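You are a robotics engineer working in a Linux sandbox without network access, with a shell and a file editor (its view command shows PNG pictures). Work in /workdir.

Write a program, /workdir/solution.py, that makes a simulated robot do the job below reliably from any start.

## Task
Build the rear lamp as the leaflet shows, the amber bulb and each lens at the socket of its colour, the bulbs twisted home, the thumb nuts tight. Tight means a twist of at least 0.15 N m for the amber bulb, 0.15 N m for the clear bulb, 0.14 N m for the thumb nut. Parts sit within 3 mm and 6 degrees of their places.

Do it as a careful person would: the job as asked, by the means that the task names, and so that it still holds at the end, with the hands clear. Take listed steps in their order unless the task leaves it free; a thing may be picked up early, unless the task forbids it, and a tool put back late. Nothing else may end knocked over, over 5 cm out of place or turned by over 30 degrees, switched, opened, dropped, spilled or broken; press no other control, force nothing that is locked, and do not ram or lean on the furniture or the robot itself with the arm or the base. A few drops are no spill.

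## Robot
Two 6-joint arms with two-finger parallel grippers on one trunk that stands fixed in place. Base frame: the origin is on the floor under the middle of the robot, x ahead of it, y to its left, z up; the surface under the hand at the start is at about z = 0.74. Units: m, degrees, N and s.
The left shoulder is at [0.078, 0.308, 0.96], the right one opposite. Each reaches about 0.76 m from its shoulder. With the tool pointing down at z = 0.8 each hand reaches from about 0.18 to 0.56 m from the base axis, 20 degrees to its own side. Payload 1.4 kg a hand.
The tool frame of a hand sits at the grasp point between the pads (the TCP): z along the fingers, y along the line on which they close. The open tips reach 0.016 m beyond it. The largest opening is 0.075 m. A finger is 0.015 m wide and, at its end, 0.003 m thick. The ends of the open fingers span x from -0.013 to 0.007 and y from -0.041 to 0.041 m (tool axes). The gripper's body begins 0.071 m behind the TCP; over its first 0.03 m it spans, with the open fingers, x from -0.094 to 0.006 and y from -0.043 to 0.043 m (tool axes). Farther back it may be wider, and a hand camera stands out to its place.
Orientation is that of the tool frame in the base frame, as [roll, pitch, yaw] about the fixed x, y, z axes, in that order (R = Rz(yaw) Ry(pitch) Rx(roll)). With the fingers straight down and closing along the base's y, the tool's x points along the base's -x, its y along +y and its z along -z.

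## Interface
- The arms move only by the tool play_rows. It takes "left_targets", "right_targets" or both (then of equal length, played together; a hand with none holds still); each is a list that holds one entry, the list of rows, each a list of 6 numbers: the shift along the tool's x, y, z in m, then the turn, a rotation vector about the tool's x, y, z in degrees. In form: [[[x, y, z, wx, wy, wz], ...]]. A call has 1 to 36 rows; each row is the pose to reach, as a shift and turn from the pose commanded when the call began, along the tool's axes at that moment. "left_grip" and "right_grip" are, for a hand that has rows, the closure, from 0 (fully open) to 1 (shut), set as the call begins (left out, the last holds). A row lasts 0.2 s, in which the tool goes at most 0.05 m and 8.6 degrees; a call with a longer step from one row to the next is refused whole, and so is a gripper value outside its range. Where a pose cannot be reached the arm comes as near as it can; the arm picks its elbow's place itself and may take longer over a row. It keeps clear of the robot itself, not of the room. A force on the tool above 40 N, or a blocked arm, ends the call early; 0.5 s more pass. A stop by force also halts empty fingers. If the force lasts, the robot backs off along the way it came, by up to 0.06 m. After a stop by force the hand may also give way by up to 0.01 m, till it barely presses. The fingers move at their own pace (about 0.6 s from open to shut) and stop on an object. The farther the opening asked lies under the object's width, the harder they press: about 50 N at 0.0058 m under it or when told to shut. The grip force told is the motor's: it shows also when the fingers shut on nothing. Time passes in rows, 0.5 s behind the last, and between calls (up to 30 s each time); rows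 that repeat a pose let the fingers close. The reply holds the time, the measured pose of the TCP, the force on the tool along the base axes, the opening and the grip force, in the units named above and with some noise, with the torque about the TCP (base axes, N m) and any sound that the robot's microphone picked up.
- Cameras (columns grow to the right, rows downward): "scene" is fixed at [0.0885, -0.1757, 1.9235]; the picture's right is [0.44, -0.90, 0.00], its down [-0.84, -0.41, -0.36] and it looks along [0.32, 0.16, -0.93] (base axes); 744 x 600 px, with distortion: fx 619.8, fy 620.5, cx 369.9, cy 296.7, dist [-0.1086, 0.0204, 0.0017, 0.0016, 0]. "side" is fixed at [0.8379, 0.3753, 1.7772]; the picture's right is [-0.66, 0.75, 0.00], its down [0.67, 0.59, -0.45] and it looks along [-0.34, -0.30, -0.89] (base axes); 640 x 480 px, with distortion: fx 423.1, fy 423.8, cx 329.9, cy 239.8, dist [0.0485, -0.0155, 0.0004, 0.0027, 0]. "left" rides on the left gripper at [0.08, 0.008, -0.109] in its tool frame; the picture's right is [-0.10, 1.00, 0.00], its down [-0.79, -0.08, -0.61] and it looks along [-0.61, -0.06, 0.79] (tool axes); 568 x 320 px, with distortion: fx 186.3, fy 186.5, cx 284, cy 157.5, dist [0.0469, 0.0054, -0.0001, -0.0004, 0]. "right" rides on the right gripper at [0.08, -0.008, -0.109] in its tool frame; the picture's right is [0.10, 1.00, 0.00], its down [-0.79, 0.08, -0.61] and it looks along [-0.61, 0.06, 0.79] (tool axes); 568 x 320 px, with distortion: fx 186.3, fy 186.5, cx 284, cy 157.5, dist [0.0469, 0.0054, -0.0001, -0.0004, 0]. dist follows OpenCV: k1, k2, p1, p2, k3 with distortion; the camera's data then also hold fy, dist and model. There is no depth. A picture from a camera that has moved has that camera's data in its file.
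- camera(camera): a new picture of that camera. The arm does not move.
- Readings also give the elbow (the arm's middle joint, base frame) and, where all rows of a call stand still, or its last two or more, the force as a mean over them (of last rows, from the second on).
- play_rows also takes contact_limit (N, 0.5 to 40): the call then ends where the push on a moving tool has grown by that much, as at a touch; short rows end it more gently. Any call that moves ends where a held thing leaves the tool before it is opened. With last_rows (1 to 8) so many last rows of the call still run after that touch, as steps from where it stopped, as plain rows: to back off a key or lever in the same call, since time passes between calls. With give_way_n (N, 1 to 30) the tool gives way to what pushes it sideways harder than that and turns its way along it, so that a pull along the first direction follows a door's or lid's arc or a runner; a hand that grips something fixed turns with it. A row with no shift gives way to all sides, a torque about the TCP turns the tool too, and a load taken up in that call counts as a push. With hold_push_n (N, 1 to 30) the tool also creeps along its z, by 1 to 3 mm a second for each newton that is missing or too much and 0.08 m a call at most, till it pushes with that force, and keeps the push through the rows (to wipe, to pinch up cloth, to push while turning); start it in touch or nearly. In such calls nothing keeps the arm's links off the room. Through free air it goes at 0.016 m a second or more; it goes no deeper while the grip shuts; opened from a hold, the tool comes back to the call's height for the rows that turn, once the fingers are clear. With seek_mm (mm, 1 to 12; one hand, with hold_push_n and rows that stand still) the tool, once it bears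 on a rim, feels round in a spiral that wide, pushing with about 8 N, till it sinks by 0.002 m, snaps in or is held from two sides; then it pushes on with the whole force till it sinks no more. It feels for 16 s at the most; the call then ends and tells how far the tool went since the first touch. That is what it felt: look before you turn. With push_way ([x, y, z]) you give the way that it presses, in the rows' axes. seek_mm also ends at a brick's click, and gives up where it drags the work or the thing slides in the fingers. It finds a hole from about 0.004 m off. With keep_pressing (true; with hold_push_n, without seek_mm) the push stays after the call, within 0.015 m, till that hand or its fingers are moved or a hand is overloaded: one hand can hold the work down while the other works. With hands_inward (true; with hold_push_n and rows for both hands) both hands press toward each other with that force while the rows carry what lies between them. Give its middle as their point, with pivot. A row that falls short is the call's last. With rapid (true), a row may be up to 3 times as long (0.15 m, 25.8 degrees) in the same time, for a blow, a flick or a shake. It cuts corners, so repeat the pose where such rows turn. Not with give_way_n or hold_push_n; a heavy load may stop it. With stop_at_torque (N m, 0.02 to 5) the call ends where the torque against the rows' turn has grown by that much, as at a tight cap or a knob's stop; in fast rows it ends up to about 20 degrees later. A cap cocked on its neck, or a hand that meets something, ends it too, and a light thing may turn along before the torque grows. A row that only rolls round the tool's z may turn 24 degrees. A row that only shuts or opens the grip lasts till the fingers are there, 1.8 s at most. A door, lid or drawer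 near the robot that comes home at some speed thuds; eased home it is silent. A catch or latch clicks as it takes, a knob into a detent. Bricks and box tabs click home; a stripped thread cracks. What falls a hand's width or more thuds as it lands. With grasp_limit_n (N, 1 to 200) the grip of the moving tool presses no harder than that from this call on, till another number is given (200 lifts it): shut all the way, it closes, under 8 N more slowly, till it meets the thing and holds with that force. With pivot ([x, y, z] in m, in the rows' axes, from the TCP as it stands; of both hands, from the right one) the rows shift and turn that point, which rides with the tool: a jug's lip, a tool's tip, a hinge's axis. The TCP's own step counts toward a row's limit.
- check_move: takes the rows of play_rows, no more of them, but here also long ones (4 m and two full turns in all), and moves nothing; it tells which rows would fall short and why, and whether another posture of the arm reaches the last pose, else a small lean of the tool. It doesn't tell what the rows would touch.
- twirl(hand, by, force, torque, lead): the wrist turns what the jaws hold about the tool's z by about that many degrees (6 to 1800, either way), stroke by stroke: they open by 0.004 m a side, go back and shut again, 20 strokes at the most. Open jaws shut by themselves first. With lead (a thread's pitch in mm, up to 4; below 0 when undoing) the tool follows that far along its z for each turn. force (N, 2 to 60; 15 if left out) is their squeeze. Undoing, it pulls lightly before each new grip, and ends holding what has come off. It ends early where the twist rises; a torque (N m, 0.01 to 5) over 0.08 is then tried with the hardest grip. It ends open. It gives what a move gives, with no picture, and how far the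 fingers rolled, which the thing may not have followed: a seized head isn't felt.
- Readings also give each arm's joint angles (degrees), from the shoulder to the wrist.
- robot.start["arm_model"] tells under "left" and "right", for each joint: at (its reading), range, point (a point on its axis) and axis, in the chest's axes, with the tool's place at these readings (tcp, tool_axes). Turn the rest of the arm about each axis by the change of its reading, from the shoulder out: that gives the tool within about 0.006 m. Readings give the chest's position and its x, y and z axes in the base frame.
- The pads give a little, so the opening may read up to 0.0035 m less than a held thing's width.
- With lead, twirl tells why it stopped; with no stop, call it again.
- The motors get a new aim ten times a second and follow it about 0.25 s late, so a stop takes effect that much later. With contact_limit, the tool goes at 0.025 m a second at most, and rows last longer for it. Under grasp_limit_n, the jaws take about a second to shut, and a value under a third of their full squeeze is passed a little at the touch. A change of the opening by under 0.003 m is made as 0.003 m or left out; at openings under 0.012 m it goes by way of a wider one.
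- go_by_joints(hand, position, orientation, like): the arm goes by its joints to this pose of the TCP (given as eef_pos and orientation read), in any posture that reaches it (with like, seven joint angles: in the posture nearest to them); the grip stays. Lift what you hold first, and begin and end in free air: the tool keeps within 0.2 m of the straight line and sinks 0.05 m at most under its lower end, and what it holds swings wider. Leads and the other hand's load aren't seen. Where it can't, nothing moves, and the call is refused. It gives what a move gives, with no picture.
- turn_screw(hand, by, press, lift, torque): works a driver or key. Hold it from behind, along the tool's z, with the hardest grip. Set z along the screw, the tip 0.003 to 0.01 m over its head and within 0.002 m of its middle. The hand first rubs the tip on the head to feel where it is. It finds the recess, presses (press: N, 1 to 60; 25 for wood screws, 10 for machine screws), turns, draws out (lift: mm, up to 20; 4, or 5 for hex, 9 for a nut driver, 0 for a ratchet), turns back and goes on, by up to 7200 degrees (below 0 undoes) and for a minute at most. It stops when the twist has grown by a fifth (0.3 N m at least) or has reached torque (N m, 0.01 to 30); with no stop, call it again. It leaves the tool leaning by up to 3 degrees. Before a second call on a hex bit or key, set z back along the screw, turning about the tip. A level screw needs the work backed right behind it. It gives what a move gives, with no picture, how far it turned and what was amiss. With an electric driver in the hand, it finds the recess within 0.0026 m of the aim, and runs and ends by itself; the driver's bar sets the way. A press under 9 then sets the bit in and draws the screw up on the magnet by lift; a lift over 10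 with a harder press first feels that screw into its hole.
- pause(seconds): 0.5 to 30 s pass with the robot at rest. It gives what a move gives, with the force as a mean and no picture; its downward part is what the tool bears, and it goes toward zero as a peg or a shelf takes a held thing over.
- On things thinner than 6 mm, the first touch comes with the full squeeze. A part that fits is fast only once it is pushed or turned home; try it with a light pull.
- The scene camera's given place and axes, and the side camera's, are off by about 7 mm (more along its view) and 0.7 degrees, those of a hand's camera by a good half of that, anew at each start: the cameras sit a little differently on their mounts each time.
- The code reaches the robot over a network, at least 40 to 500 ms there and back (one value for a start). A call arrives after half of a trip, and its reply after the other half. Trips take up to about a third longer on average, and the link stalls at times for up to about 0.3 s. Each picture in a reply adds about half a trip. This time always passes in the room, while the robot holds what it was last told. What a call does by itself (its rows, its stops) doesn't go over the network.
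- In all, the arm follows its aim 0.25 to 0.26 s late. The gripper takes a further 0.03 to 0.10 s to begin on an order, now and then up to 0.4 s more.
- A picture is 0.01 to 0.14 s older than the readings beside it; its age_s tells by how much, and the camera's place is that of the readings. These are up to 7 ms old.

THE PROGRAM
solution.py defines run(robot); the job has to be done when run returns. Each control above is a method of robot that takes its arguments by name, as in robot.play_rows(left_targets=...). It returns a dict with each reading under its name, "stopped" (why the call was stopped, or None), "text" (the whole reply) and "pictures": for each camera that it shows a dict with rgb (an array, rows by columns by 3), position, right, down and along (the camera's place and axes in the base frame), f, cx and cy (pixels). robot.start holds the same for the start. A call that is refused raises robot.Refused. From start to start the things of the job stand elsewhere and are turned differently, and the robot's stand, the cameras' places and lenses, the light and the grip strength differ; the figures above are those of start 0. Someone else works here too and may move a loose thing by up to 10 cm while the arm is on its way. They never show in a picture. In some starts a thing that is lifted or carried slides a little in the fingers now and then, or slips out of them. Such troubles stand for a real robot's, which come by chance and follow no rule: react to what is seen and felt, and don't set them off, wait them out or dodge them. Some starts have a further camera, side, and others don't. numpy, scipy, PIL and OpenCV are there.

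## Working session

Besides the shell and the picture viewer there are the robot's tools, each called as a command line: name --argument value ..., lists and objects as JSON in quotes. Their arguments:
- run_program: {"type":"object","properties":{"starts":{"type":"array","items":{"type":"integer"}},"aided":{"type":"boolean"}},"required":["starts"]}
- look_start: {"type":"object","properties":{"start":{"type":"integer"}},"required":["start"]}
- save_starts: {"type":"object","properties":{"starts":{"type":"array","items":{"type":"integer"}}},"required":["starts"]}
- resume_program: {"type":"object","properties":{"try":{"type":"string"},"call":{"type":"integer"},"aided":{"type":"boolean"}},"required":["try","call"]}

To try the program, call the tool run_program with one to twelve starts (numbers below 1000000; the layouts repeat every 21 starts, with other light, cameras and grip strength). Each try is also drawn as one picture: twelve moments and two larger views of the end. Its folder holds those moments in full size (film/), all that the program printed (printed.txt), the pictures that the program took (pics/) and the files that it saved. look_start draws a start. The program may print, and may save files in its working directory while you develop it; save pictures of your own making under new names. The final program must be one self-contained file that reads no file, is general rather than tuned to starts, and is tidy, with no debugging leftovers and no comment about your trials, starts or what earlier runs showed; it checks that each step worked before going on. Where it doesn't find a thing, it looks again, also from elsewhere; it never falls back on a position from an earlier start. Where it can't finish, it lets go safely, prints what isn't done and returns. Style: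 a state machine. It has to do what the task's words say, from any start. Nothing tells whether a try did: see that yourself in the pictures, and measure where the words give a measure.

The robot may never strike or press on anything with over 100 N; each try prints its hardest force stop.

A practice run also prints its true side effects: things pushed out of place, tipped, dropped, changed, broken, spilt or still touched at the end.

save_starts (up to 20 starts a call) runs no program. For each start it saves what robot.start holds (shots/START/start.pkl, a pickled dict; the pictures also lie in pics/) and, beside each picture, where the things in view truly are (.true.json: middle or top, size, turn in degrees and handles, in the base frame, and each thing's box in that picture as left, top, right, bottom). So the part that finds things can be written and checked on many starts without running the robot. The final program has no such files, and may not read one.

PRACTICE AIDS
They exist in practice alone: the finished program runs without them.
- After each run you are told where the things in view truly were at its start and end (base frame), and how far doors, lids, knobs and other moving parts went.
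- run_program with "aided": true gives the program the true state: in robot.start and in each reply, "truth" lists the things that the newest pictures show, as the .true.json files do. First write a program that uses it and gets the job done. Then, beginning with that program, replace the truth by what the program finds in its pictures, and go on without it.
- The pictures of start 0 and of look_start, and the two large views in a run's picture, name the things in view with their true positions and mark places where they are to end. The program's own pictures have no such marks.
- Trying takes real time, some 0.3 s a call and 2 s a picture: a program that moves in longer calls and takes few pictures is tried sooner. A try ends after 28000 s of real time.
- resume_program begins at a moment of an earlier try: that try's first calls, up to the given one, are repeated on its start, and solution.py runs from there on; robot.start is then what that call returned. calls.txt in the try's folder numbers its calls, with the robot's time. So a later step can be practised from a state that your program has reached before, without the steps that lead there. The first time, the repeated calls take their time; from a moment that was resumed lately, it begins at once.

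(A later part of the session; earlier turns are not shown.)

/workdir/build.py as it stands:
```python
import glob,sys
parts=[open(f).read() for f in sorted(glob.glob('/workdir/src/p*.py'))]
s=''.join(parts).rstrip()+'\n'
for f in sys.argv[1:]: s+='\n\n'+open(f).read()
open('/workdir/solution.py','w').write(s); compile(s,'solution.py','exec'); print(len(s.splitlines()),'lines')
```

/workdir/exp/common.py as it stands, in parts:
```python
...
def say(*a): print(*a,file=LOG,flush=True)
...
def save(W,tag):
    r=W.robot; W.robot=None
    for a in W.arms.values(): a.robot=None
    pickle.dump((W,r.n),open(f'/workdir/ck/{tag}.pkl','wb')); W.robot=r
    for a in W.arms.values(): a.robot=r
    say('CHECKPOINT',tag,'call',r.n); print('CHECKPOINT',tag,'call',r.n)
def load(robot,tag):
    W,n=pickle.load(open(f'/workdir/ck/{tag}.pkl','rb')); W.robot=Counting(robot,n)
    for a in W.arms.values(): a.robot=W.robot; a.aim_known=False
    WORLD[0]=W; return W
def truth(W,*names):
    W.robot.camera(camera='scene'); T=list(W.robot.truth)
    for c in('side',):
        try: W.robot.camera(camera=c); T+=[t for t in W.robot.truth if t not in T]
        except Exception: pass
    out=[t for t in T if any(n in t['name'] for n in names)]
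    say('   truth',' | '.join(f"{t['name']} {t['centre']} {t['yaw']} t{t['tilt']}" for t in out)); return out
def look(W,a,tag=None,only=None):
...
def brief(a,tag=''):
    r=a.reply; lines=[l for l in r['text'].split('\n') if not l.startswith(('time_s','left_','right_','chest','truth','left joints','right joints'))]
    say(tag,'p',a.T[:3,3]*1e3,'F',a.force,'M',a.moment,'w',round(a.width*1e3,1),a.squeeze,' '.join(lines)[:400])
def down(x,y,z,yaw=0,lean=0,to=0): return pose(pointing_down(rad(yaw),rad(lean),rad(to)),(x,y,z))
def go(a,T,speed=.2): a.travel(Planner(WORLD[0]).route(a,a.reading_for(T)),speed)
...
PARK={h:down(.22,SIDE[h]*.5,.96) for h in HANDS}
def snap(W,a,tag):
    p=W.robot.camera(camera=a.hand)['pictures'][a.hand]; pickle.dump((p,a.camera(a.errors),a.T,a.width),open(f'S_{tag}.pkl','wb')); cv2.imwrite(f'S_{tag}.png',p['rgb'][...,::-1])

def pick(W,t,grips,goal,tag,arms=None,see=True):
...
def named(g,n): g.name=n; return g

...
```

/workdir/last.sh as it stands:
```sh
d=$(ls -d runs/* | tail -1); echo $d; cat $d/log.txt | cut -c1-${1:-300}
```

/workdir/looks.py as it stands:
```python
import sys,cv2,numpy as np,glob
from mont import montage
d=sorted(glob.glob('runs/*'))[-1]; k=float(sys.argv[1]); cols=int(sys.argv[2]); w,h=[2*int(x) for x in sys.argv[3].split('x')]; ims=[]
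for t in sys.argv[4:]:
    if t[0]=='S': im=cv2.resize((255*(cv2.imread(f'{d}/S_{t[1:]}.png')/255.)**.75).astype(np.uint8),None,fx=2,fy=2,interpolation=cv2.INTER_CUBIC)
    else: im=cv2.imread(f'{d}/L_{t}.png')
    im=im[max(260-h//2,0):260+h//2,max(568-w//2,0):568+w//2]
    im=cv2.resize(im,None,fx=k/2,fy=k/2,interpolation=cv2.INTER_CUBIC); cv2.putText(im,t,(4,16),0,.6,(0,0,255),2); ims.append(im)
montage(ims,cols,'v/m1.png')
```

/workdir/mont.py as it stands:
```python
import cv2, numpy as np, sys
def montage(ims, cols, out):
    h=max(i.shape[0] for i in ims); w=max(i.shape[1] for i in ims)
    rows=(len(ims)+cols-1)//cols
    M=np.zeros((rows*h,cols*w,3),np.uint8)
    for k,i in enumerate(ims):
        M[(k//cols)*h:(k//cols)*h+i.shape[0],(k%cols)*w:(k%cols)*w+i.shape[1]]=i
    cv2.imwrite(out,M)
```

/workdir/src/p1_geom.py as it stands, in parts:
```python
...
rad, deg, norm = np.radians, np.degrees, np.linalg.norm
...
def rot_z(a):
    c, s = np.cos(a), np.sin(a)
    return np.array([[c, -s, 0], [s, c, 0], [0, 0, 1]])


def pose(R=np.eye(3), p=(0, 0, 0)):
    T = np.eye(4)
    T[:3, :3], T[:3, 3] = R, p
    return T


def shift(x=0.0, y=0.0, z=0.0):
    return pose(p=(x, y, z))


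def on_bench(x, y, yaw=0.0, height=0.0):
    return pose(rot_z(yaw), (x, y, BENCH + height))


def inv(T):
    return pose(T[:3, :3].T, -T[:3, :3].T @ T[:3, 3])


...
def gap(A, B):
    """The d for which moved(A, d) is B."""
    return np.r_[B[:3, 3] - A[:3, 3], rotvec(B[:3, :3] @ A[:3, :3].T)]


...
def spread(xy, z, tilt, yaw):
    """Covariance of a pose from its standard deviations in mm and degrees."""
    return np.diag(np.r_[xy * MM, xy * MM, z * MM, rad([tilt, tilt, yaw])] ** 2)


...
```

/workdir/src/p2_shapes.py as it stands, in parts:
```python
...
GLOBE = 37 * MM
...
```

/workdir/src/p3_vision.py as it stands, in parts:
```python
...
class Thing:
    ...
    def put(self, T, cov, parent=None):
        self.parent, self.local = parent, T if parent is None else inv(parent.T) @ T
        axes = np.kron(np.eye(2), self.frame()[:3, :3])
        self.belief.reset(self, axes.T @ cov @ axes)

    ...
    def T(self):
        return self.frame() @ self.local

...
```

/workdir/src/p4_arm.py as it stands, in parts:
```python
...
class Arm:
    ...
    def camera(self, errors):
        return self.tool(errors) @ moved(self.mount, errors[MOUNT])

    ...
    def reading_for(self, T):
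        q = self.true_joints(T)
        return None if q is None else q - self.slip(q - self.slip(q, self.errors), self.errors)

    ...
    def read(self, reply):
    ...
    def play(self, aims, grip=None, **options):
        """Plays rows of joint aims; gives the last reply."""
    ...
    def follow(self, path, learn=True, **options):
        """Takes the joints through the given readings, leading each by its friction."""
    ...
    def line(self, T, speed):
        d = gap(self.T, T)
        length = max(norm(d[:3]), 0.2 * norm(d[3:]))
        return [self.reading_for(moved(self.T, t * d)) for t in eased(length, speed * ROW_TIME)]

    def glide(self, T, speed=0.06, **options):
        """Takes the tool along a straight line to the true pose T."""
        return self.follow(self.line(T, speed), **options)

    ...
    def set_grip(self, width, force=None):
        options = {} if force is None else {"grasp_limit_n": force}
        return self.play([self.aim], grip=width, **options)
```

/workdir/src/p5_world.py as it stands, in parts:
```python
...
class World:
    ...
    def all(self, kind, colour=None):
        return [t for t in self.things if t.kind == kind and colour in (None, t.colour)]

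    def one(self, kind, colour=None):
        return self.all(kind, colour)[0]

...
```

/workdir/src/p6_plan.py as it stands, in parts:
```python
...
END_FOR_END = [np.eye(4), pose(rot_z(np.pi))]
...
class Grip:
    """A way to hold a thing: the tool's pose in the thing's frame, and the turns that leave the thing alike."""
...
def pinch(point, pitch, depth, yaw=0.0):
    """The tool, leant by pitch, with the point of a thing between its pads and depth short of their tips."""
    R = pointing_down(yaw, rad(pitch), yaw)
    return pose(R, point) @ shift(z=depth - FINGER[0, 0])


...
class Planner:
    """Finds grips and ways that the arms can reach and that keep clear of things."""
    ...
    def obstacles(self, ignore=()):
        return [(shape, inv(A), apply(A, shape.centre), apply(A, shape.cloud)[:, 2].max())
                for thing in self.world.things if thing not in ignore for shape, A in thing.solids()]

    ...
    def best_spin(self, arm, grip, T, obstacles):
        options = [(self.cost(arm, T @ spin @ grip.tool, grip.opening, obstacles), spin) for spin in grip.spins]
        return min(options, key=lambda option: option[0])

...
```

View /workdir/v/m1.png

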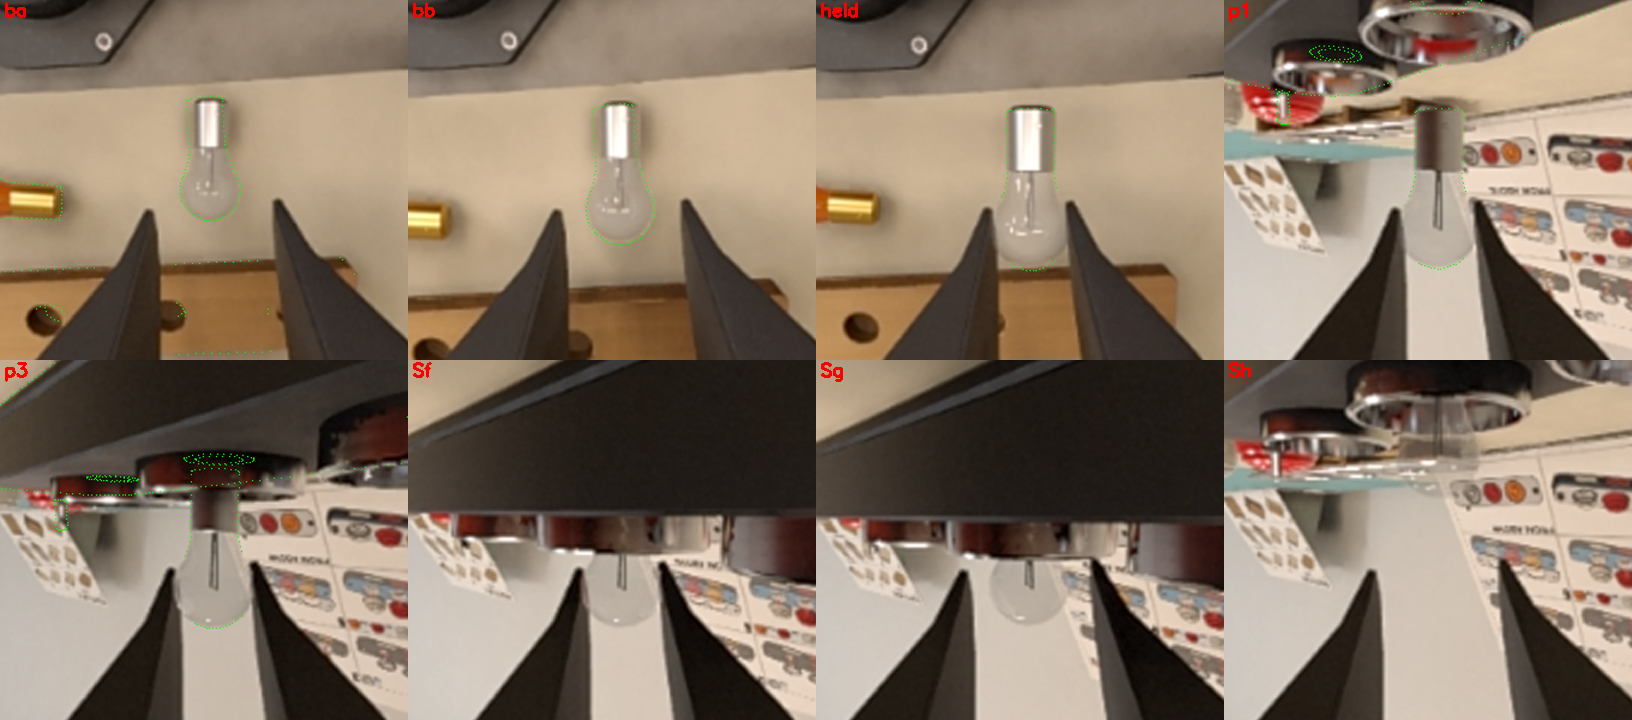

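```bash
cd /workdir; cat > exp/x6.py <<'E'
def run(robot):
    W=load(robot,'in0'); L,R=W.arms['left'],W.arms['right']; H=W.one('housing'); t=W.all('bulb')[1]
    t.put(H.T@shift(0,0,.013),spread(.3,1,.3,.1),H)
    g=Grip(pinch((0,0,GLOBE),0,.007),.026,.036,15); P=Planner(W)
    (c,s),a=min(((P.best_spin(a,g,t.T,P.obstacles([t])),a) for a in(L,R)),key=lambda o:o[0][0]); say(a.hand,c)
    def G(): return t.T@s@g.tool
    a.set_grip(.036); go(a,shift(z=.05)@G()); look(W,a,'a'); a.glide(shift(z=.022)@G()); look(W,a,'b',[H]); a.glide(G(),.03); brief(a,f'at {gap(G(),a.T)[:3]*1e3}'); say(deg(a.q))
    save(W,'ontop0')
    a.set_grip(0,20); brief(a,'grip'); snap(W,a,'c')
    for k in range(8):
        a.glide(a.T@pose(rot_z(rad(10))),.03); brief(a,f'turn {deg(a.q[5]):.1f}'); truth(W,'clear bulb','housing')
    snap(W,a,'d'); a.set_grip(.036); a.glide(shift(z=.04)@a.T); go(a,PARK[a.hand]); truth(W,'bulb','housing')
E
python3 build.py exp/common.py exp/x6.py
```

```text
1100 lines
```

resume_program --try "015_start0" --call 205 --aided true

```text
start 0: the program ran to its end; ended at 328 s after 39 calls; force stops 0; side effects: none; picture: runs/016_start0/film.png
truly, at the start (base frame, m): lamp housing middle [0.462, -0.117, 0.764], turned 173.0 degrees; reflector bowl middle [0.479, 0.098, 0.756], turned -64.0 degrees; amber lens middle [0.442, -0.479, 0.759], turned 168.0 degrees; reflector bowl middle [0.584, 0.096, 0.756], turned 13.0 degrees; red lens middle [0.444, -0.245, 0.759], turned 2.0 degrees; reflector bowl middle [0.579, -0.001, 0.756], turned -159.0 degrees; clear lens middle [0.427, -0.356, 0.759], turned -78.0 degrees; blue seal middle [0.65, 0.306, 0.758], turned -89.0 degrees; chrome bezel middle [0.584, -0.371, 0.76], turned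 -100.0 degrees; amber bulb middle [0.326, 0.207, 0.751], turned 19.0 degrees; clear bulb middle [0.314, 0.299, 0.751], turned 114.0 degrees; clear bulb middle [0.319, 0.421, 0.751], turned 124.0 degrees; thumb nut middle [0.36, -0.216, 0.747], turned -160.0 degrees; thumb nut middle [0.349, -0.401, 0.747], turned 122.0 degrees; bulb block middle [0.383, 0.276, 0.748], turned -90.0 degrees; reflector block middle [0.478, 0.306, 0.747], turned -90.0 degrees
truly, at the end (base frame, m): lamp housing middle [0.388, -0.031, 0.764], turned 95.0 degrees; reflector bowl middle [0.402, -0.105, 0.764], turned -81.0 degrees; amber lens middle [0.442, -0.479, 0.759], turned 168.0 degrees; reflector bowl middle [0.395, -0.031, 0.764], turned -13.0 degrees; red lens middle [0.444, -0.245, 0.759], turned 2.0 degrees; reflector bowl middle [0.389, 0.043, 0.764], turned -147.0 degrees; clear lens middle [0.427, -0.356, 0.759], turned -78.0 degrees; blue seal middle [0.65, 0.306, 0.758], turned -89.0 degrees; chrome bezel middle [0.584, -0.371, 0.76], turned -100.0 degrees; amber bulb middle [0.326, 0.207, 0.751], turned 19.0 degrees; clear bulb middle [0.395, -0.031, 0.777], turned 42.0 degrees; clear bulb middle [0.319, 0.421, 0.751], turned 124.0 degrees; thumb nut middle [0.36, -0.216, 0.747], turned -160.0 degrees; thumb nut middle [0.349, -0.401, 0.747], turned 122.0 degrees; bulb block middle [0.383, 0.276, 0.748], turned -90.0 degrees; reflector block middle [0.478, 0.306, 0.747], turned -90.0 degrees
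CHECKPOINT ontop0 call 212
```

```bash
cd /workdir; sh last.sh | sed 's/stops so far.*//; s/| clear bulb .0.319[^|]*//g'; python3 looks.py 2.4 4 170x150 a b Sc Sd
```

```text
runs/016_start0
right 1.317729073714539
look a housing 0.94/267 [ 0.79 -0.06  0.41] | clear bulb 0.80/44 [ 0.02 -0.14 -0.07]
look b housing 0.89/287 [-0.23  0.46  0.12]
at [ 0.46  0.79 -2.36] p [395.36 -29.61 796.99] F [-0.1  0.7  2.1] M [-0.06  0.01  0.04] w 36.0 0.1 
[39.84 51.92 71.04 54.06  0.6   1.84]
CHECKPOINT ontop0 call 212
grip p [394.65 -30.77 793.33] F [-1.8 -0.5  1.7] M [-0.02 -0.04  0.  ] w 24.4 19.2 
turn 10.6 p [394.93 -30.33 793.16] F [ 2.6  2.4 -2.2] M [-0.01  0.01  0.09] w 24.4 19.1 
   truth lamp housing [0.388, -0.031, 0.764] 95.0 t0 | clear bulb [0.395, -0.031, 0.778] 110.0 t0 
turn 19.3 p [395.   -30.03 793.12] F [5.8 2.5 0.3] M [-0.03  0.04  0.08] w 24.4 19.1 
   truth lamp housing [0.388, -0.031, 0.764] 95.0 t0 | clear bulb [0.395, -0.031, 0.778] 100.0 t0 
turn 27.9 p [394.97 -30.   792.93] F [ 5.1  2.6 -0.5] M [-0.05 -0.01  0.04] w 24.4 19.5 
   truth lamp housing [0.388, -0.031, 0.764] 95.0 t0 | clear bulb [0.395, -0.031, 0.778] 91.0 t0 
turn 37.0 p [394.9  -30.11 792.96] F [6.6 4.3 1.2] M [-0.19  0.13  0.09] w 24.4 19.3 
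   truth lamp housing [0.388, -0.031, 0.764] 95.0 t0 | clear bulb [0.395, -0.031, 0.778] 81.0 t0 
turn 46.2 p [394.59 -29.59 792.8 ] F [ 4.8  3.3 -0.7] M [-0.02 -0.04  0.06] w 24.4 19.3 
   truth lamp housing [0.388, -0.031, 0.764] 95.0 t0 | clear bulb [0.395, -0.031, 0.778] 71.0 t0 
turn 55.1 p [394.91 -29.87 792.65] F [5.6 2.9 0.3] M [-0.08  0.01  0.05] w 24.4 18.7 
   truth lamp housing [0.388, -0.031, 0.764] 95.0 t0 | clear bulb [0.395, -0.031, 0.777] 62.0 t0 
turn 64.3 p [394.78 -29.6  792.64] F [5.5 3.  0.1] M [-0.15  0.11  0.12] w 24.4 19.3 
   truth lamp housing [0.388, -0.031, 0.764] 95.0 t0 | clear bulb [0.395, -0.031, 0.777] 52.0 t0 
turn 73.8 p [394.26 -29.02 792.32] F [4.8 2.9 0.9] M [-0.13  0.12  0.14] w 24.4 18.7 
   truth lamp housing [0.388, -0.031, 0.764] 95.0 t0 | clear bulb [0.395, -0.031, 0.777] 43.0 t0 | clear bulb [0.395, -0.031, 0.777] 42.0 t0
   truth lamp housing [0.388, -0.031, 0.764] 95.0 t0 | amber bulb [0.326, 0.207, 0.751] 19.0 t82 | clear bulb [0.395, -0.031, 0.777] 42.0 t0 | bulb block [0.383, 0.276, 0.748] -90.0 t0
```

```bash
cd /workdir; python3 - <<'E'
s=open('src/p4_arm.py').read()
s=s.replace("        return self.play([self.aim], grip=width, **options)","""        return self.play([self.q], grip=width, **options)

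    def twirl(self, **options):
        self.aim_known = False
        return self.read(self.robot.twirl(hand=self.hand, **options))""")
open('src/p4_arm.py','w').write(s)
s=open('exp/common.py').read()
s=s.replace("('time_s','left_'","('stops so far','time_s','left_'")
open('exp/common.py','w').write(s)
E
cat > exp/x6.py <<'E'
def run(robot):
    W=load(robot,'ontop0'); L,R=W.arms['left'],W.arms['right']; H=W.one('housing'); t=W.all('bulb')[1]; a=R
    for k in range(3):
        a.twirl(by=200,force=15,torque=.2,lead=3); brief(a,f'twirl {deg(a.q)} t={a.reply["time_s"]}'); say([k for k in a.reply if not k.startswith(('left','right'))]); truth(W,'clear bulb','housing')
    snap(W,a,'d'); a.set_grip(.036); a.glide(shift(z=.04)@a.T); go(a,PARK[a.hand]); truth(W,'bulb','housing')
    save(W,'twisted0')
E
python3 build.py exp/common.py exp/x6.py; sed -i "s/' '.join(lines)\[:400\]/' '.join(lines)[:900]/" exp/common.py;  python3 build.py exp/common.py exp/x6.py
```

```text
1098 lines
1098 lines
```

resume_program --try "016_start0" --call 212 --aided true

```text
start 0: the program ran to its end; ended at 332 s after 16 calls; force stops 0; side effects: none; picture: runs/017_start0/film.png
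truly, at the start (base frame, m): lamp housing middle [0.462, -0.117, 0.764], turned 173.0 degrees; reflector bowl middle [0.479, 0.098, 0.756], turned -64.0 degrees; amber lens middle [0.442, -0.479, 0.759], turned 168.0 degrees; reflector bowl middle [0.584, 0.096, 0.756], turned 13.0 degrees; red lens middle [0.444, -0.245, 0.759], turned 2.0 degrees; reflector bowl middle [0.579, -0.001, 0.756], turned -159.0 degrees; clear lens middle [0.427, -0.356, 0.759], turned -78.0 degrees; blue seal middle [0.65, 0.306, 0.758], turned -89.0 degrees; chrome bezel middle [0.584, -0.371, 0.76], turned -100.0 degrees; amber bulb middle [0.326, 0.207, 0.751], turned 19.0 degrees; clear bulb middle [0.314, 0.299, 0.751], turned 114.0 degrees; clear bulb middle [0.319, 0.421, 0.751], turned 124.0 degrees; thumb nut middle [0.36, -0.216, 0.747], turned -160.0 degrees; thumb nut middle [0.349, -0.401, 0.747], turned 122.0 degrees; bulb block middle [0.383, 0.276, 0.748], turned -90.0 degrees; reflector block middle [0.478, 0.306, 0.747], turned -90.0 degrees
truly, at the end (base frame, m): lamp housing middle [0.379, -0.036, 0.764], turned 93.0 degrees; reflector bowl middle [0.39, -0.109, 0.764], turned -93.0 degrees; amber lens middle [0.442, -0.479, 0.759], turned 168.0 degrees; reflector bowl middle [0.386, -0.035, 0.764], turned -24.0 degrees; red lens middle [0.444, -0.245, 0.759], turned 2.0 degrees; reflector bowl middle [0.381, 0.039, 0.764], turned -144.0 degrees; clear lens middle [0.427, -0.356, 0.759], turned -78.0 degrees; blue seal middle [0.65, 0.306, 0.758], turned -89.0 degrees; chrome bezel middle [0.584, -0.371, 0.76], turned -100.0 degrees; amber bulb middle [0.326, 0.207, 0.751], turned 19.0 degrees; clear bulb middle [0.386, -0.035, 0.777], turned 28.0 degrees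; clear bulb middle [0.319, 0.421, 0.751], turned 124.0 degrees; thumb nut middle [0.36, -0.216, 0.747], turned -160.0 degrees; thumb nut middle [0.349, -0.401, 0.747], turned 122.0 degrees; bulb block middle [0.383, 0.276, 0.748], turned -90.0 degrees; reflector block middle [0.478, 0.306, 0.747], turned -90.0 degrees
CHECKPOINT twisted0 call 228
```

```bash
cd /workdir; sh last.sh 1000 | sed 's/| clear bulb .0.319[^|]*//g'
```

```text
runs/017_start0
twirl [34.44 43.61 88.44 44.26 -0.29 87.05] t=317.9 p [399.24 -23.63 789.19] F [ 4.1  4.1 -1.8] M [ 0.09 -0.14  0.06] w 37.0 10.0 fingers rolled: 100.0 strokes: 2 stopped: the grip shut on nothing
['stopped', 'text', 'time_s', 'chest position', 'chest axes', 'stops so far', 'fingers rolled', 'strokes', 'truth', 'pictures']
   truth lamp housing [0.389, -0.031, 0.765] 95.0 t1 | clear bulb [0.396, -0.031, 0.777] 29.0 t1 
twirl [34.44 43.6  88.44 44.28 -0.29 87.05] t=320.4 p [399.26 -23.61 789.26] F [ 3.6  3.4 -0.7] M [ 0.11 -0.09  0.07] w 37.0 9.6 fingers rolled: 0.0 strokes: 0 stopped: the jaws are shut, and hold nothing
['stopped', 'text', 'time_s', 'chest position', 'chest axes', 'stops so far', 'fingers rolled', 'strokes', 'truth', 'pictures']
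   truth lamp housing [0.389, -0.031, 0.765] 95.0 t1 | clear bulb [0.396, -0.031, 0.778] 29.0 t1 
twirl [34.42 43.58 88.45 44.28 -0.29 87.14] t=322.9 p [399.42 -23.66 789.39] F [ 4.1  3.4 -1.3] M [ 0.1  -0.14  0.05] w 36.6 9.9 fingers rolled: 0.0 strokes: 0 stopped: the jaws are shut, and hold nothing
['stopped', 'text', 'time_s', 'chest position', 'chest axes', 'stops so far', 'fingers rolled', 'strokes', 'truth', 'pictures']
   truth lamp housing [0.389, -0.031, 0.765] 95.0 t1 | clear bulb [0.396, -0.031, 0.778] 29.0 t1 
   truth lamp housing [0.379, -0.036, 0.764] 93.0 t0 | amber bulb [0.326, 0.207, 0.751] 19.0 t82 | clear bulb [0.386, -0.035, 0.777] 28.0 t0 | bulb block [0.383, 0.276, 0.748] -90.0 t0
CHECKPOINT twisted0 call 228
```

```bash
cd /workdir; cat > exp/x6.py <<'E'
def run(robot):
    W=load(robot,'ontop0'); L,R=W.arms['left'],W.arms['right']; H=W.one('housing'); t=W.all('bulb')[1]; a=R
    G=a.T.copy(); a.glide(G@pose(rot_z(rad(-50)))); brief(a,'back'); a.set_grip(0,200); brief(a,'grip'); G=a.T.copy()
    for k in[60,70,80]+list(range(84,130,4)):
        a.follow(a.line(G@pose(rot_z(rad(k))),.04) if k<70 else [a.reading_for(G@pose(rot_z(rad(k))))]*3,learn=False)
        W.robot.camera(camera='right'); T={x['name']:x for x in W.robot.truth if x['centre'][1]<.1}
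        say(k,'turned',round(deg(gap(G,a.T)[5]),1),gap(G,a.T)[:3]*1e3,'F',a.force,'M',a.moment,'lead',deg(a.aim-a.q),a.width,[(T[n]['yaw'],T[n]['centre'][:2]) for n in('clear bulb','lamp housing') if n in T],a.reply['text'].split('\n')[-1][:80] if 'sound' in a.reply['text'] else '')
    a.set_grip(.036); a.glide(shift(z=.04)@a.T); go(a,PARK[a.hand]); truth(W,'bulb','housing')
    save(W,'twisted0')
E
python3 build.py exp/common.py exp/x6.py
```

```text
1101 lines
```

resume_program --try "016_start0" --call 212 --aided true

```text
start 0: the program ran to its end; ended at 339 s after 38 calls; force stops 0; side effects: none; picture: runs/018_start0/film.png
truly, at the start (base frame, m): lamp housing middle [0.462, -0.117, 0.764], turned 173.0 degrees; reflector bowl middle [0.479, 0.098, 0.756], turned -64.0 degrees; amber lens middle [0.442, -0.479, 0.759], turned 168.0 degrees; reflector bowl middle [0.584, 0.096, 0.756], turned 13.0 degrees; red lens middle [0.444, -0.245, 0.759], turned 2.0 degrees; reflector bowl middle [0.579, -0.001, 0.756], turned -159.0 degrees; clear lens middle [0.427, -0.356, 0.759], turned -78.0 degrees; blue seal middle [0.65, 0.306, 0.758], turned -89.0 degrees; chrome bezel middle [0.584, -0.371, 0.76], turned -100.0 degrees; amber bulb middle [0.326, 0.207, 0.751], turned 19.0 degrees; clear bulb middle [0.314, 0.299, 0.751], turned 114.0 degrees; clear bulb middle [0.319, 0.421, 0.751], turned 124.0 degrees; thumb nut middle [0.36, -0.216, 0.747], turned -160.0 degrees; thumb nut middle [0.349, -0.401, 0.747], turned 122.0 degrees; bulb block middle [0.383, 0.276, 0.748], turned -90.0 degrees; reflector block middle [0.478, 0.306, 0.747], turned -90.0 degrees
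truly, at the end (base frame, m): lamp housing middle [0.389, -0.03, 0.764], turned 66.0 degrees; reflector bowl middle [0.366, -0.101, 0.764], turned -109.0 degrees; amber lens middle [0.442, -0.479, 0.759], turned 168.0 degrees; reflector bowl middle [0.395, -0.033, 0.764], turned -42.0 degrees; red lens middle [0.444, -0.245, 0.759], turned 2.0 degrees; reflector bowl middle [0.424, 0.035, 0.764], turned -175.0 degrees; clear lens middle [0.427, -0.356, 0.759], turned -78.0 degrees; blue seal middle [0.65, 0.306, 0.758], turned -89.0 degrees; chrome bezel middle [0.584, -0.371, 0.76], turned -100.0 degrees; amber bulb middle [0.326, 0.207, 0.751], turned 19.0 degrees; clear bulb middle [0.395, -0.032, 0.777], turned 1.0 degrees; clear bulb middle [0.319, 0.421, 0.751], turned 124.0 degrees; thumb nut middle [0.36, -0.216, 0.747], turned -160.0 degrees; thumb nut middle [0.349, -0.401, 0.747], turned 122.0 degrees; bulb block middle [0.383, 0.276, 0.748], turned -90.0 degrees; reflector block middle [0.478, 0.306, 0.747], turned -90.0 degrees
CHECKPOINT twisted0 call 250
```

```bash
cd /workdir; sh last.sh 400 | sed 's/| clear bulb .0.319[^|]*//g'
```

```text
runs/018_start0
back p [396.52 -30.73 794.12] F [ 3.9  2.7 -1.2] M [-0.03 -0.02 -0.08] w 36.0 0.1 
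grip p [396.14 -31.31 794.23] F [-0.7  0.1 -0.2] M [ 0.   -0.11 -0.02] w 23.8 49.8 
60 turned -59.3 [-0.75  0.12 -0.21] F [ 2.8  3.2 -2.5] M [-0.05  0.01  0.06] lead [-0.42 -1.15 -0.16 -0.12 -0.19  1.05] 0.0238 [(61.0, [0.396, -0.031]), (95.0, [0.389, -0.031])] 
70 turned -69.4 [-1.05  0.43 -1.16] F [ 4.7  4.2 -0.9] M [-0.07 -0.09  0.05] lead [-0.46 -1.46  0.37  0.85 -0.66  0.91] 0.0238 [(51.0, [0.396, -0.031]), (95.0, [0.389, -0.031])] 
80 turned -78.8 [-0.56  0.56 -1.34] F [ 4.4  4.2 -1.3] M [-0.21 -0.06  0.16] lead [-0.47 -1.57  0.57 -0.58 -0.56  1.5 ] 0.0238 [(42.0, [0.396, -0.031]), (95.0, [0.389, -0.031])] 
84 turned -82.9 [-0.85  0.89 -1.35] F [ 5.5  5.1 -0.5] M [-0.16  0.07  0.18] lead [-0.53 -1.34  0.17 -0.19 -0.71  1.35] 0.0238 [(38.0, [0.396, -0.031]), (95.0, [0.389, -0.031])] 
88 turned -86.9 [-1.22  0.53 -1.45] F [ 6.3  6.2 -1.2] M [-0.24  0.01  0.22] lead [-0.51 -1.27  0.02  1.34 -0.7   1.36] 0.0238 [(34.0, [0.396, -0.031]), (95.0, [0.389, -0.031])] 
92 turned -90.6 [-0.99  0.85 -1.46] F [ 6.3  5.  -1.2] M [-0.11 -0.06  0.19] lead [-0.55 -1.62  0.65  0.78 -0.71  1.62] 0.0238 [(31.0, [0.396, -0.031]), (95.0, [0.389, -0.031])] 
96 turned -93.2 [-0.53  0.92 -1.5 ] F [ 5.5  4.7 -1.7] M [-0.17  0.07  0.48] lead [-0.62 -1.64  0.73 -0.45 -0.74  2.95] 0.0238 [(29.0, [0.396, -0.031]), (95.0, [0.389, -0.031])] 
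100 turned -97.2 [-1.3   0.64 -1.41] F [ 6.3  3.8 -1.7] M [-0.13 -0.01  0.46] lead [-0.64 -1.61  0.68 -0.12 -0.74  2.92] 0.0238 [(25.0, [0.395, -0.031]), (91.0, [0.388, -0.031])] 
104 turned -101.2 [-0.49 -0.05 -1.57] F [ 2.2  1.3 -3.5] M [-0.06  0.08  0.35] lead [-0.55 -1.54  0.56 -0.35 -0.89  3.02] 0.0238 [(21.0, [0.397, -0.032]), (87.0, [0.39, -0.031])] 
108 turned -105.4 [ 0.14  0.14 -1.63] F [ 4.1  3.4 -1.3] M [-0.07 -0.01  0.38] lead [-0.51 -1.65  0.76  0.05 -0.91  2.86] 0.0238 [(18.0, [0.397, -0.032]), (83.0, [0.39, -0.031])] 
112 turned -108.8 [-1.71 -0.46 -1.48] F [ 5.   4.7 -1.2] M [-0.09  0.    0.52] lead [-0.6  -1.42  0.37  0.59 -0.88  3.36] 0.0238 [(14.0, [0.395, -0.032]), (80.0, [0.388, -0.031])] 
116 turned -112.5 [-2.99  0.35 -1.54] F [ 4.5  4.2 -1.3] M [ 0.04 -0.1   0.47] lead [-0.71 -1.72  0.87  0.44 -0.62  3.52] 0.0238 [(11.0, [0.393, -0.031]), (77.0, [0.387, -0.029])] 
120 turned -117.3 [-0.96 -0.85 -1.42] F [ 5.6  4.  -1.4] M [-0.13  0.11  0.47] lead [-0.38 -1.6   0.7  -0.66 -0.65  3.06] 0.0238 [(7.0, [0.396, -0.032]), (73.0, [0.389, -0.03])] 
124 turned -120.6 [-0.83 -1.2  -1.47] F [ 4.6  4.2 -1.1] M [-0.17  0.04  0.53] lead [-0.23 -1.46  0.46 -0.3  -0.79  3.79] 0.0238 [(4.0, [0.396, -0.033]), (70.0, [0.389, -0.031])] 
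128 turned -124.8 [-1.15 -0.27 -1.65] F [ 3.8  2.9 -1.5] M [ 0.   -0.12  0.51] lead [-0.26 -1.74  0.94 -0.25 -0.78  3.55] 0.0238 [(1.0, [0.395, -0.032]), (66.0, [0.389, -0.03])] 
   truth lamp housing [0.389, -0.03, 0.764] 66.0 t0 | amber bulb [0.326, 0.207, 0.751] 19.0 t82 | clear bulb [0.395, -0.032, 0.777] 1.0 t0 | bulb block [0.383, 0.276, 0.748] -90.0 t0
CHECKPOINT twisted0 call 250
```

```bash
cd /workdir; cat >> exp/common.py <<'E'
def web_grips(width,deep,force): return [named(Grip(pinch((.037,0,0),p,deep/np.cos(rad(p)),y),width,width+.016,force,END_FOR_END,(p/30)**2),(p,round(deg(y)))) for p in range(-30,56,5) for y in(np.pi/2,-np.pi/2)]
E
cat > exp/x7.py <<'E'
def run(robot):
    W=load(robot,'twisted0'); L,R=W.arms['left'],W.arms['right']; H=W.one('housing'); t=W.one('seal')
    H.put(on_bench(.395,-.0325,rad(66)),spread(2,.3,.1,1))
    a,g,s1=pick(W,t,web_grips(.0196,.003,25),H.T@shift(0,0,.046),'s',[L])
    look(W,a,'held',[t]); say('in hand',gap(inv(g.tool),t.local)*[1e3,1e3,1e3,57,57,57]); truth(W,'seal')
    def target(z): return H.T@shift(0,0,z)@s1@inv(t.local)
    go(a,target(.085),.1); look(W,a,'p1',[H,t]); a.glide(target(.066),.03); look(W,a,'p2',[H,t]); a.glide(target(.054),.03); look(W,a,'p3',[H,t]); say('q',deg(a.q))
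    save(W,'sealover0')
    for z in(.050,.046):
        a.glide(target(z),.03); brief(a,f'z{z} err {gap(target(z),a.T)[:3]*1e3}')
    look(W,a,'f',[H,t]); say(gap(H.T@s1,t.T)*[1e3,1e3,1e3,57,57,57]); truth(W,'seal','housing'); a.set_grip(.026); a.held=None; snap(W,a,'g'); a.glide(shift(z=.04)@a.T); snap(W,a,'h'); t.put(H.T@shift(0,0,.028),spread(1,3,1,1),H); go(a,PARK[a.hand])
    truth(W,'seal','housing')
    save(W,'seal0')
E
python3 build.py exp/common.py exp/x7.py
```

```text
1106 lines
```

resume_program --try "018_start0" --call 250 --aided true

```text
start 0: the program crashed; ended at 339 s after 0 calls; force stops 0; side effects: none; picture: runs/019_start0/film.png
truly, at the start (base frame, m): lamp housing middle [0.462, -0.117, 0.764], turned 173.0 degrees; reflector bowl middle [0.479, 0.098, 0.756], turned -64.0 degrees; amber lens middle [0.442, -0.479, 0.759], turned 168.0 degrees; reflector bowl middle [0.584, 0.096, 0.756], turned 13.0 degrees; red lens middle [0.444, -0.245, 0.759], turned 2.0 degrees; reflector bowl middle [0.579, -0.001, 0.756], turned -159.0 degrees; clear lens middle [0.427, -0.356, 0.759], turned -78.0 degrees; blue seal middle [0.65, 0.306, 0.758], turned -89.0 degrees; chrome bezel middle [0.584, -0.371, 0.76], turned -100.0 degrees; amber bulb middle [0.326, 0.207, 0.751], turned 19.0 degrees; clear bulb middle [0.314, 0.299, 0.751], turned 114.0 degrees; clear bulb middle [0.319, 0.421, 0.751], turned 124.0 degrees; thumb nut middle [0.36, -0.216, 0.747], turned -160.0 degrees; thumb nut middle [0.349, -0.401, 0.747], turned 122.0 degrees; bulb block middle [0.383, 0.276, 0.748], turned -90.0 degrees; reflector block middle [0.478, 0.306, 0.747], turned -90.0 degrees
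truly, at the end (base frame, m): lamp housing middle [0.389, -0.03, 0.764], turned 66.0 degrees; reflector bowl middle [0.366, -0.101, 0.764], turned -109.0 degrees; amber lens middle [0.442, -0.479, 0.759], turned 168.0 degrees; reflector bowl middle [0.395, -0.033, 0.764], turned -42.0 degrees; red lens middle [0.444, -0.245, 0.759], turned 2.0 degrees; reflector bowl middle [0.424, 0.035, 0.764], turned -175.0 degrees; clear lens middle [0.427, -0.356, 0.759], turned -78.0 degrees; blue seal middle [0.65, 0.306, 0.758], turned -89.0 degrees; chrome bezel middle [0.584, -0.371, 0.76], turned -100.0 degrees; amber bulb middle [0.326, 0.207, 0.751], turned 19.0 degrees; clear bulb middle [0.395, -0.032, 0.777], turned 1.0 degrees; clear bulb middle [0.319, 0.421, 0.751], turned 124.0 degrees; thumb nut middle [0.36, -0.216, 0.747], turned -160.0 degrees; thumb nut middle [0.349, -0.401, 0.747], turned 122.0 degrees; bulb block middle [0.383, 0.276, 0.748], turned -90.0 degrees; reflector block middle [0.478, 0.306, 0.747], turned -90.0 degrees
Traceback (most recent call last):
  File "solution.py", line 1097, in run
    a,g,s1=pick(W,t,web_grips(.0196,.003,25),H.T@shift(0,0,.046),'s',[L])
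           ~~~~^^^^^^^^^^^^^^^^^^^^^^^^^^^^^^^^^^^^^^^^^^^^^^^^^^^^^^^^^^
  File "solution.py", line 1079, in pick
    _,a,g,s0,s1=ways[0]
                ~~~~^^^
IndexError: list index out of range
```

```bash
cd /workdir; sh last.sh 400;  python3 looks.py 1.5 3 400x240 sb held p2 f Sg Sh
```

```text
runs/019_start0
ways [][ WARN:0@0.009] global loadsave.cpp:275 findDecoder imread_('runs/019_start0/L_sb.png'): can't open/read file: check file path/integrity
Traceback (most recent call last):
  File "/workdir/looks.py", line 7, in <module>
    im=im[max(260-h//2,0):260+h//2,max(568-w//2,0):568+w//2]
       ~~^^^^^^^^^^^^^^^^^^^^^^^^^^^^^^^^^^^^^^^^^^^^^^^^^^^
TypeError: 'NoneType' object is not subscriptable
```

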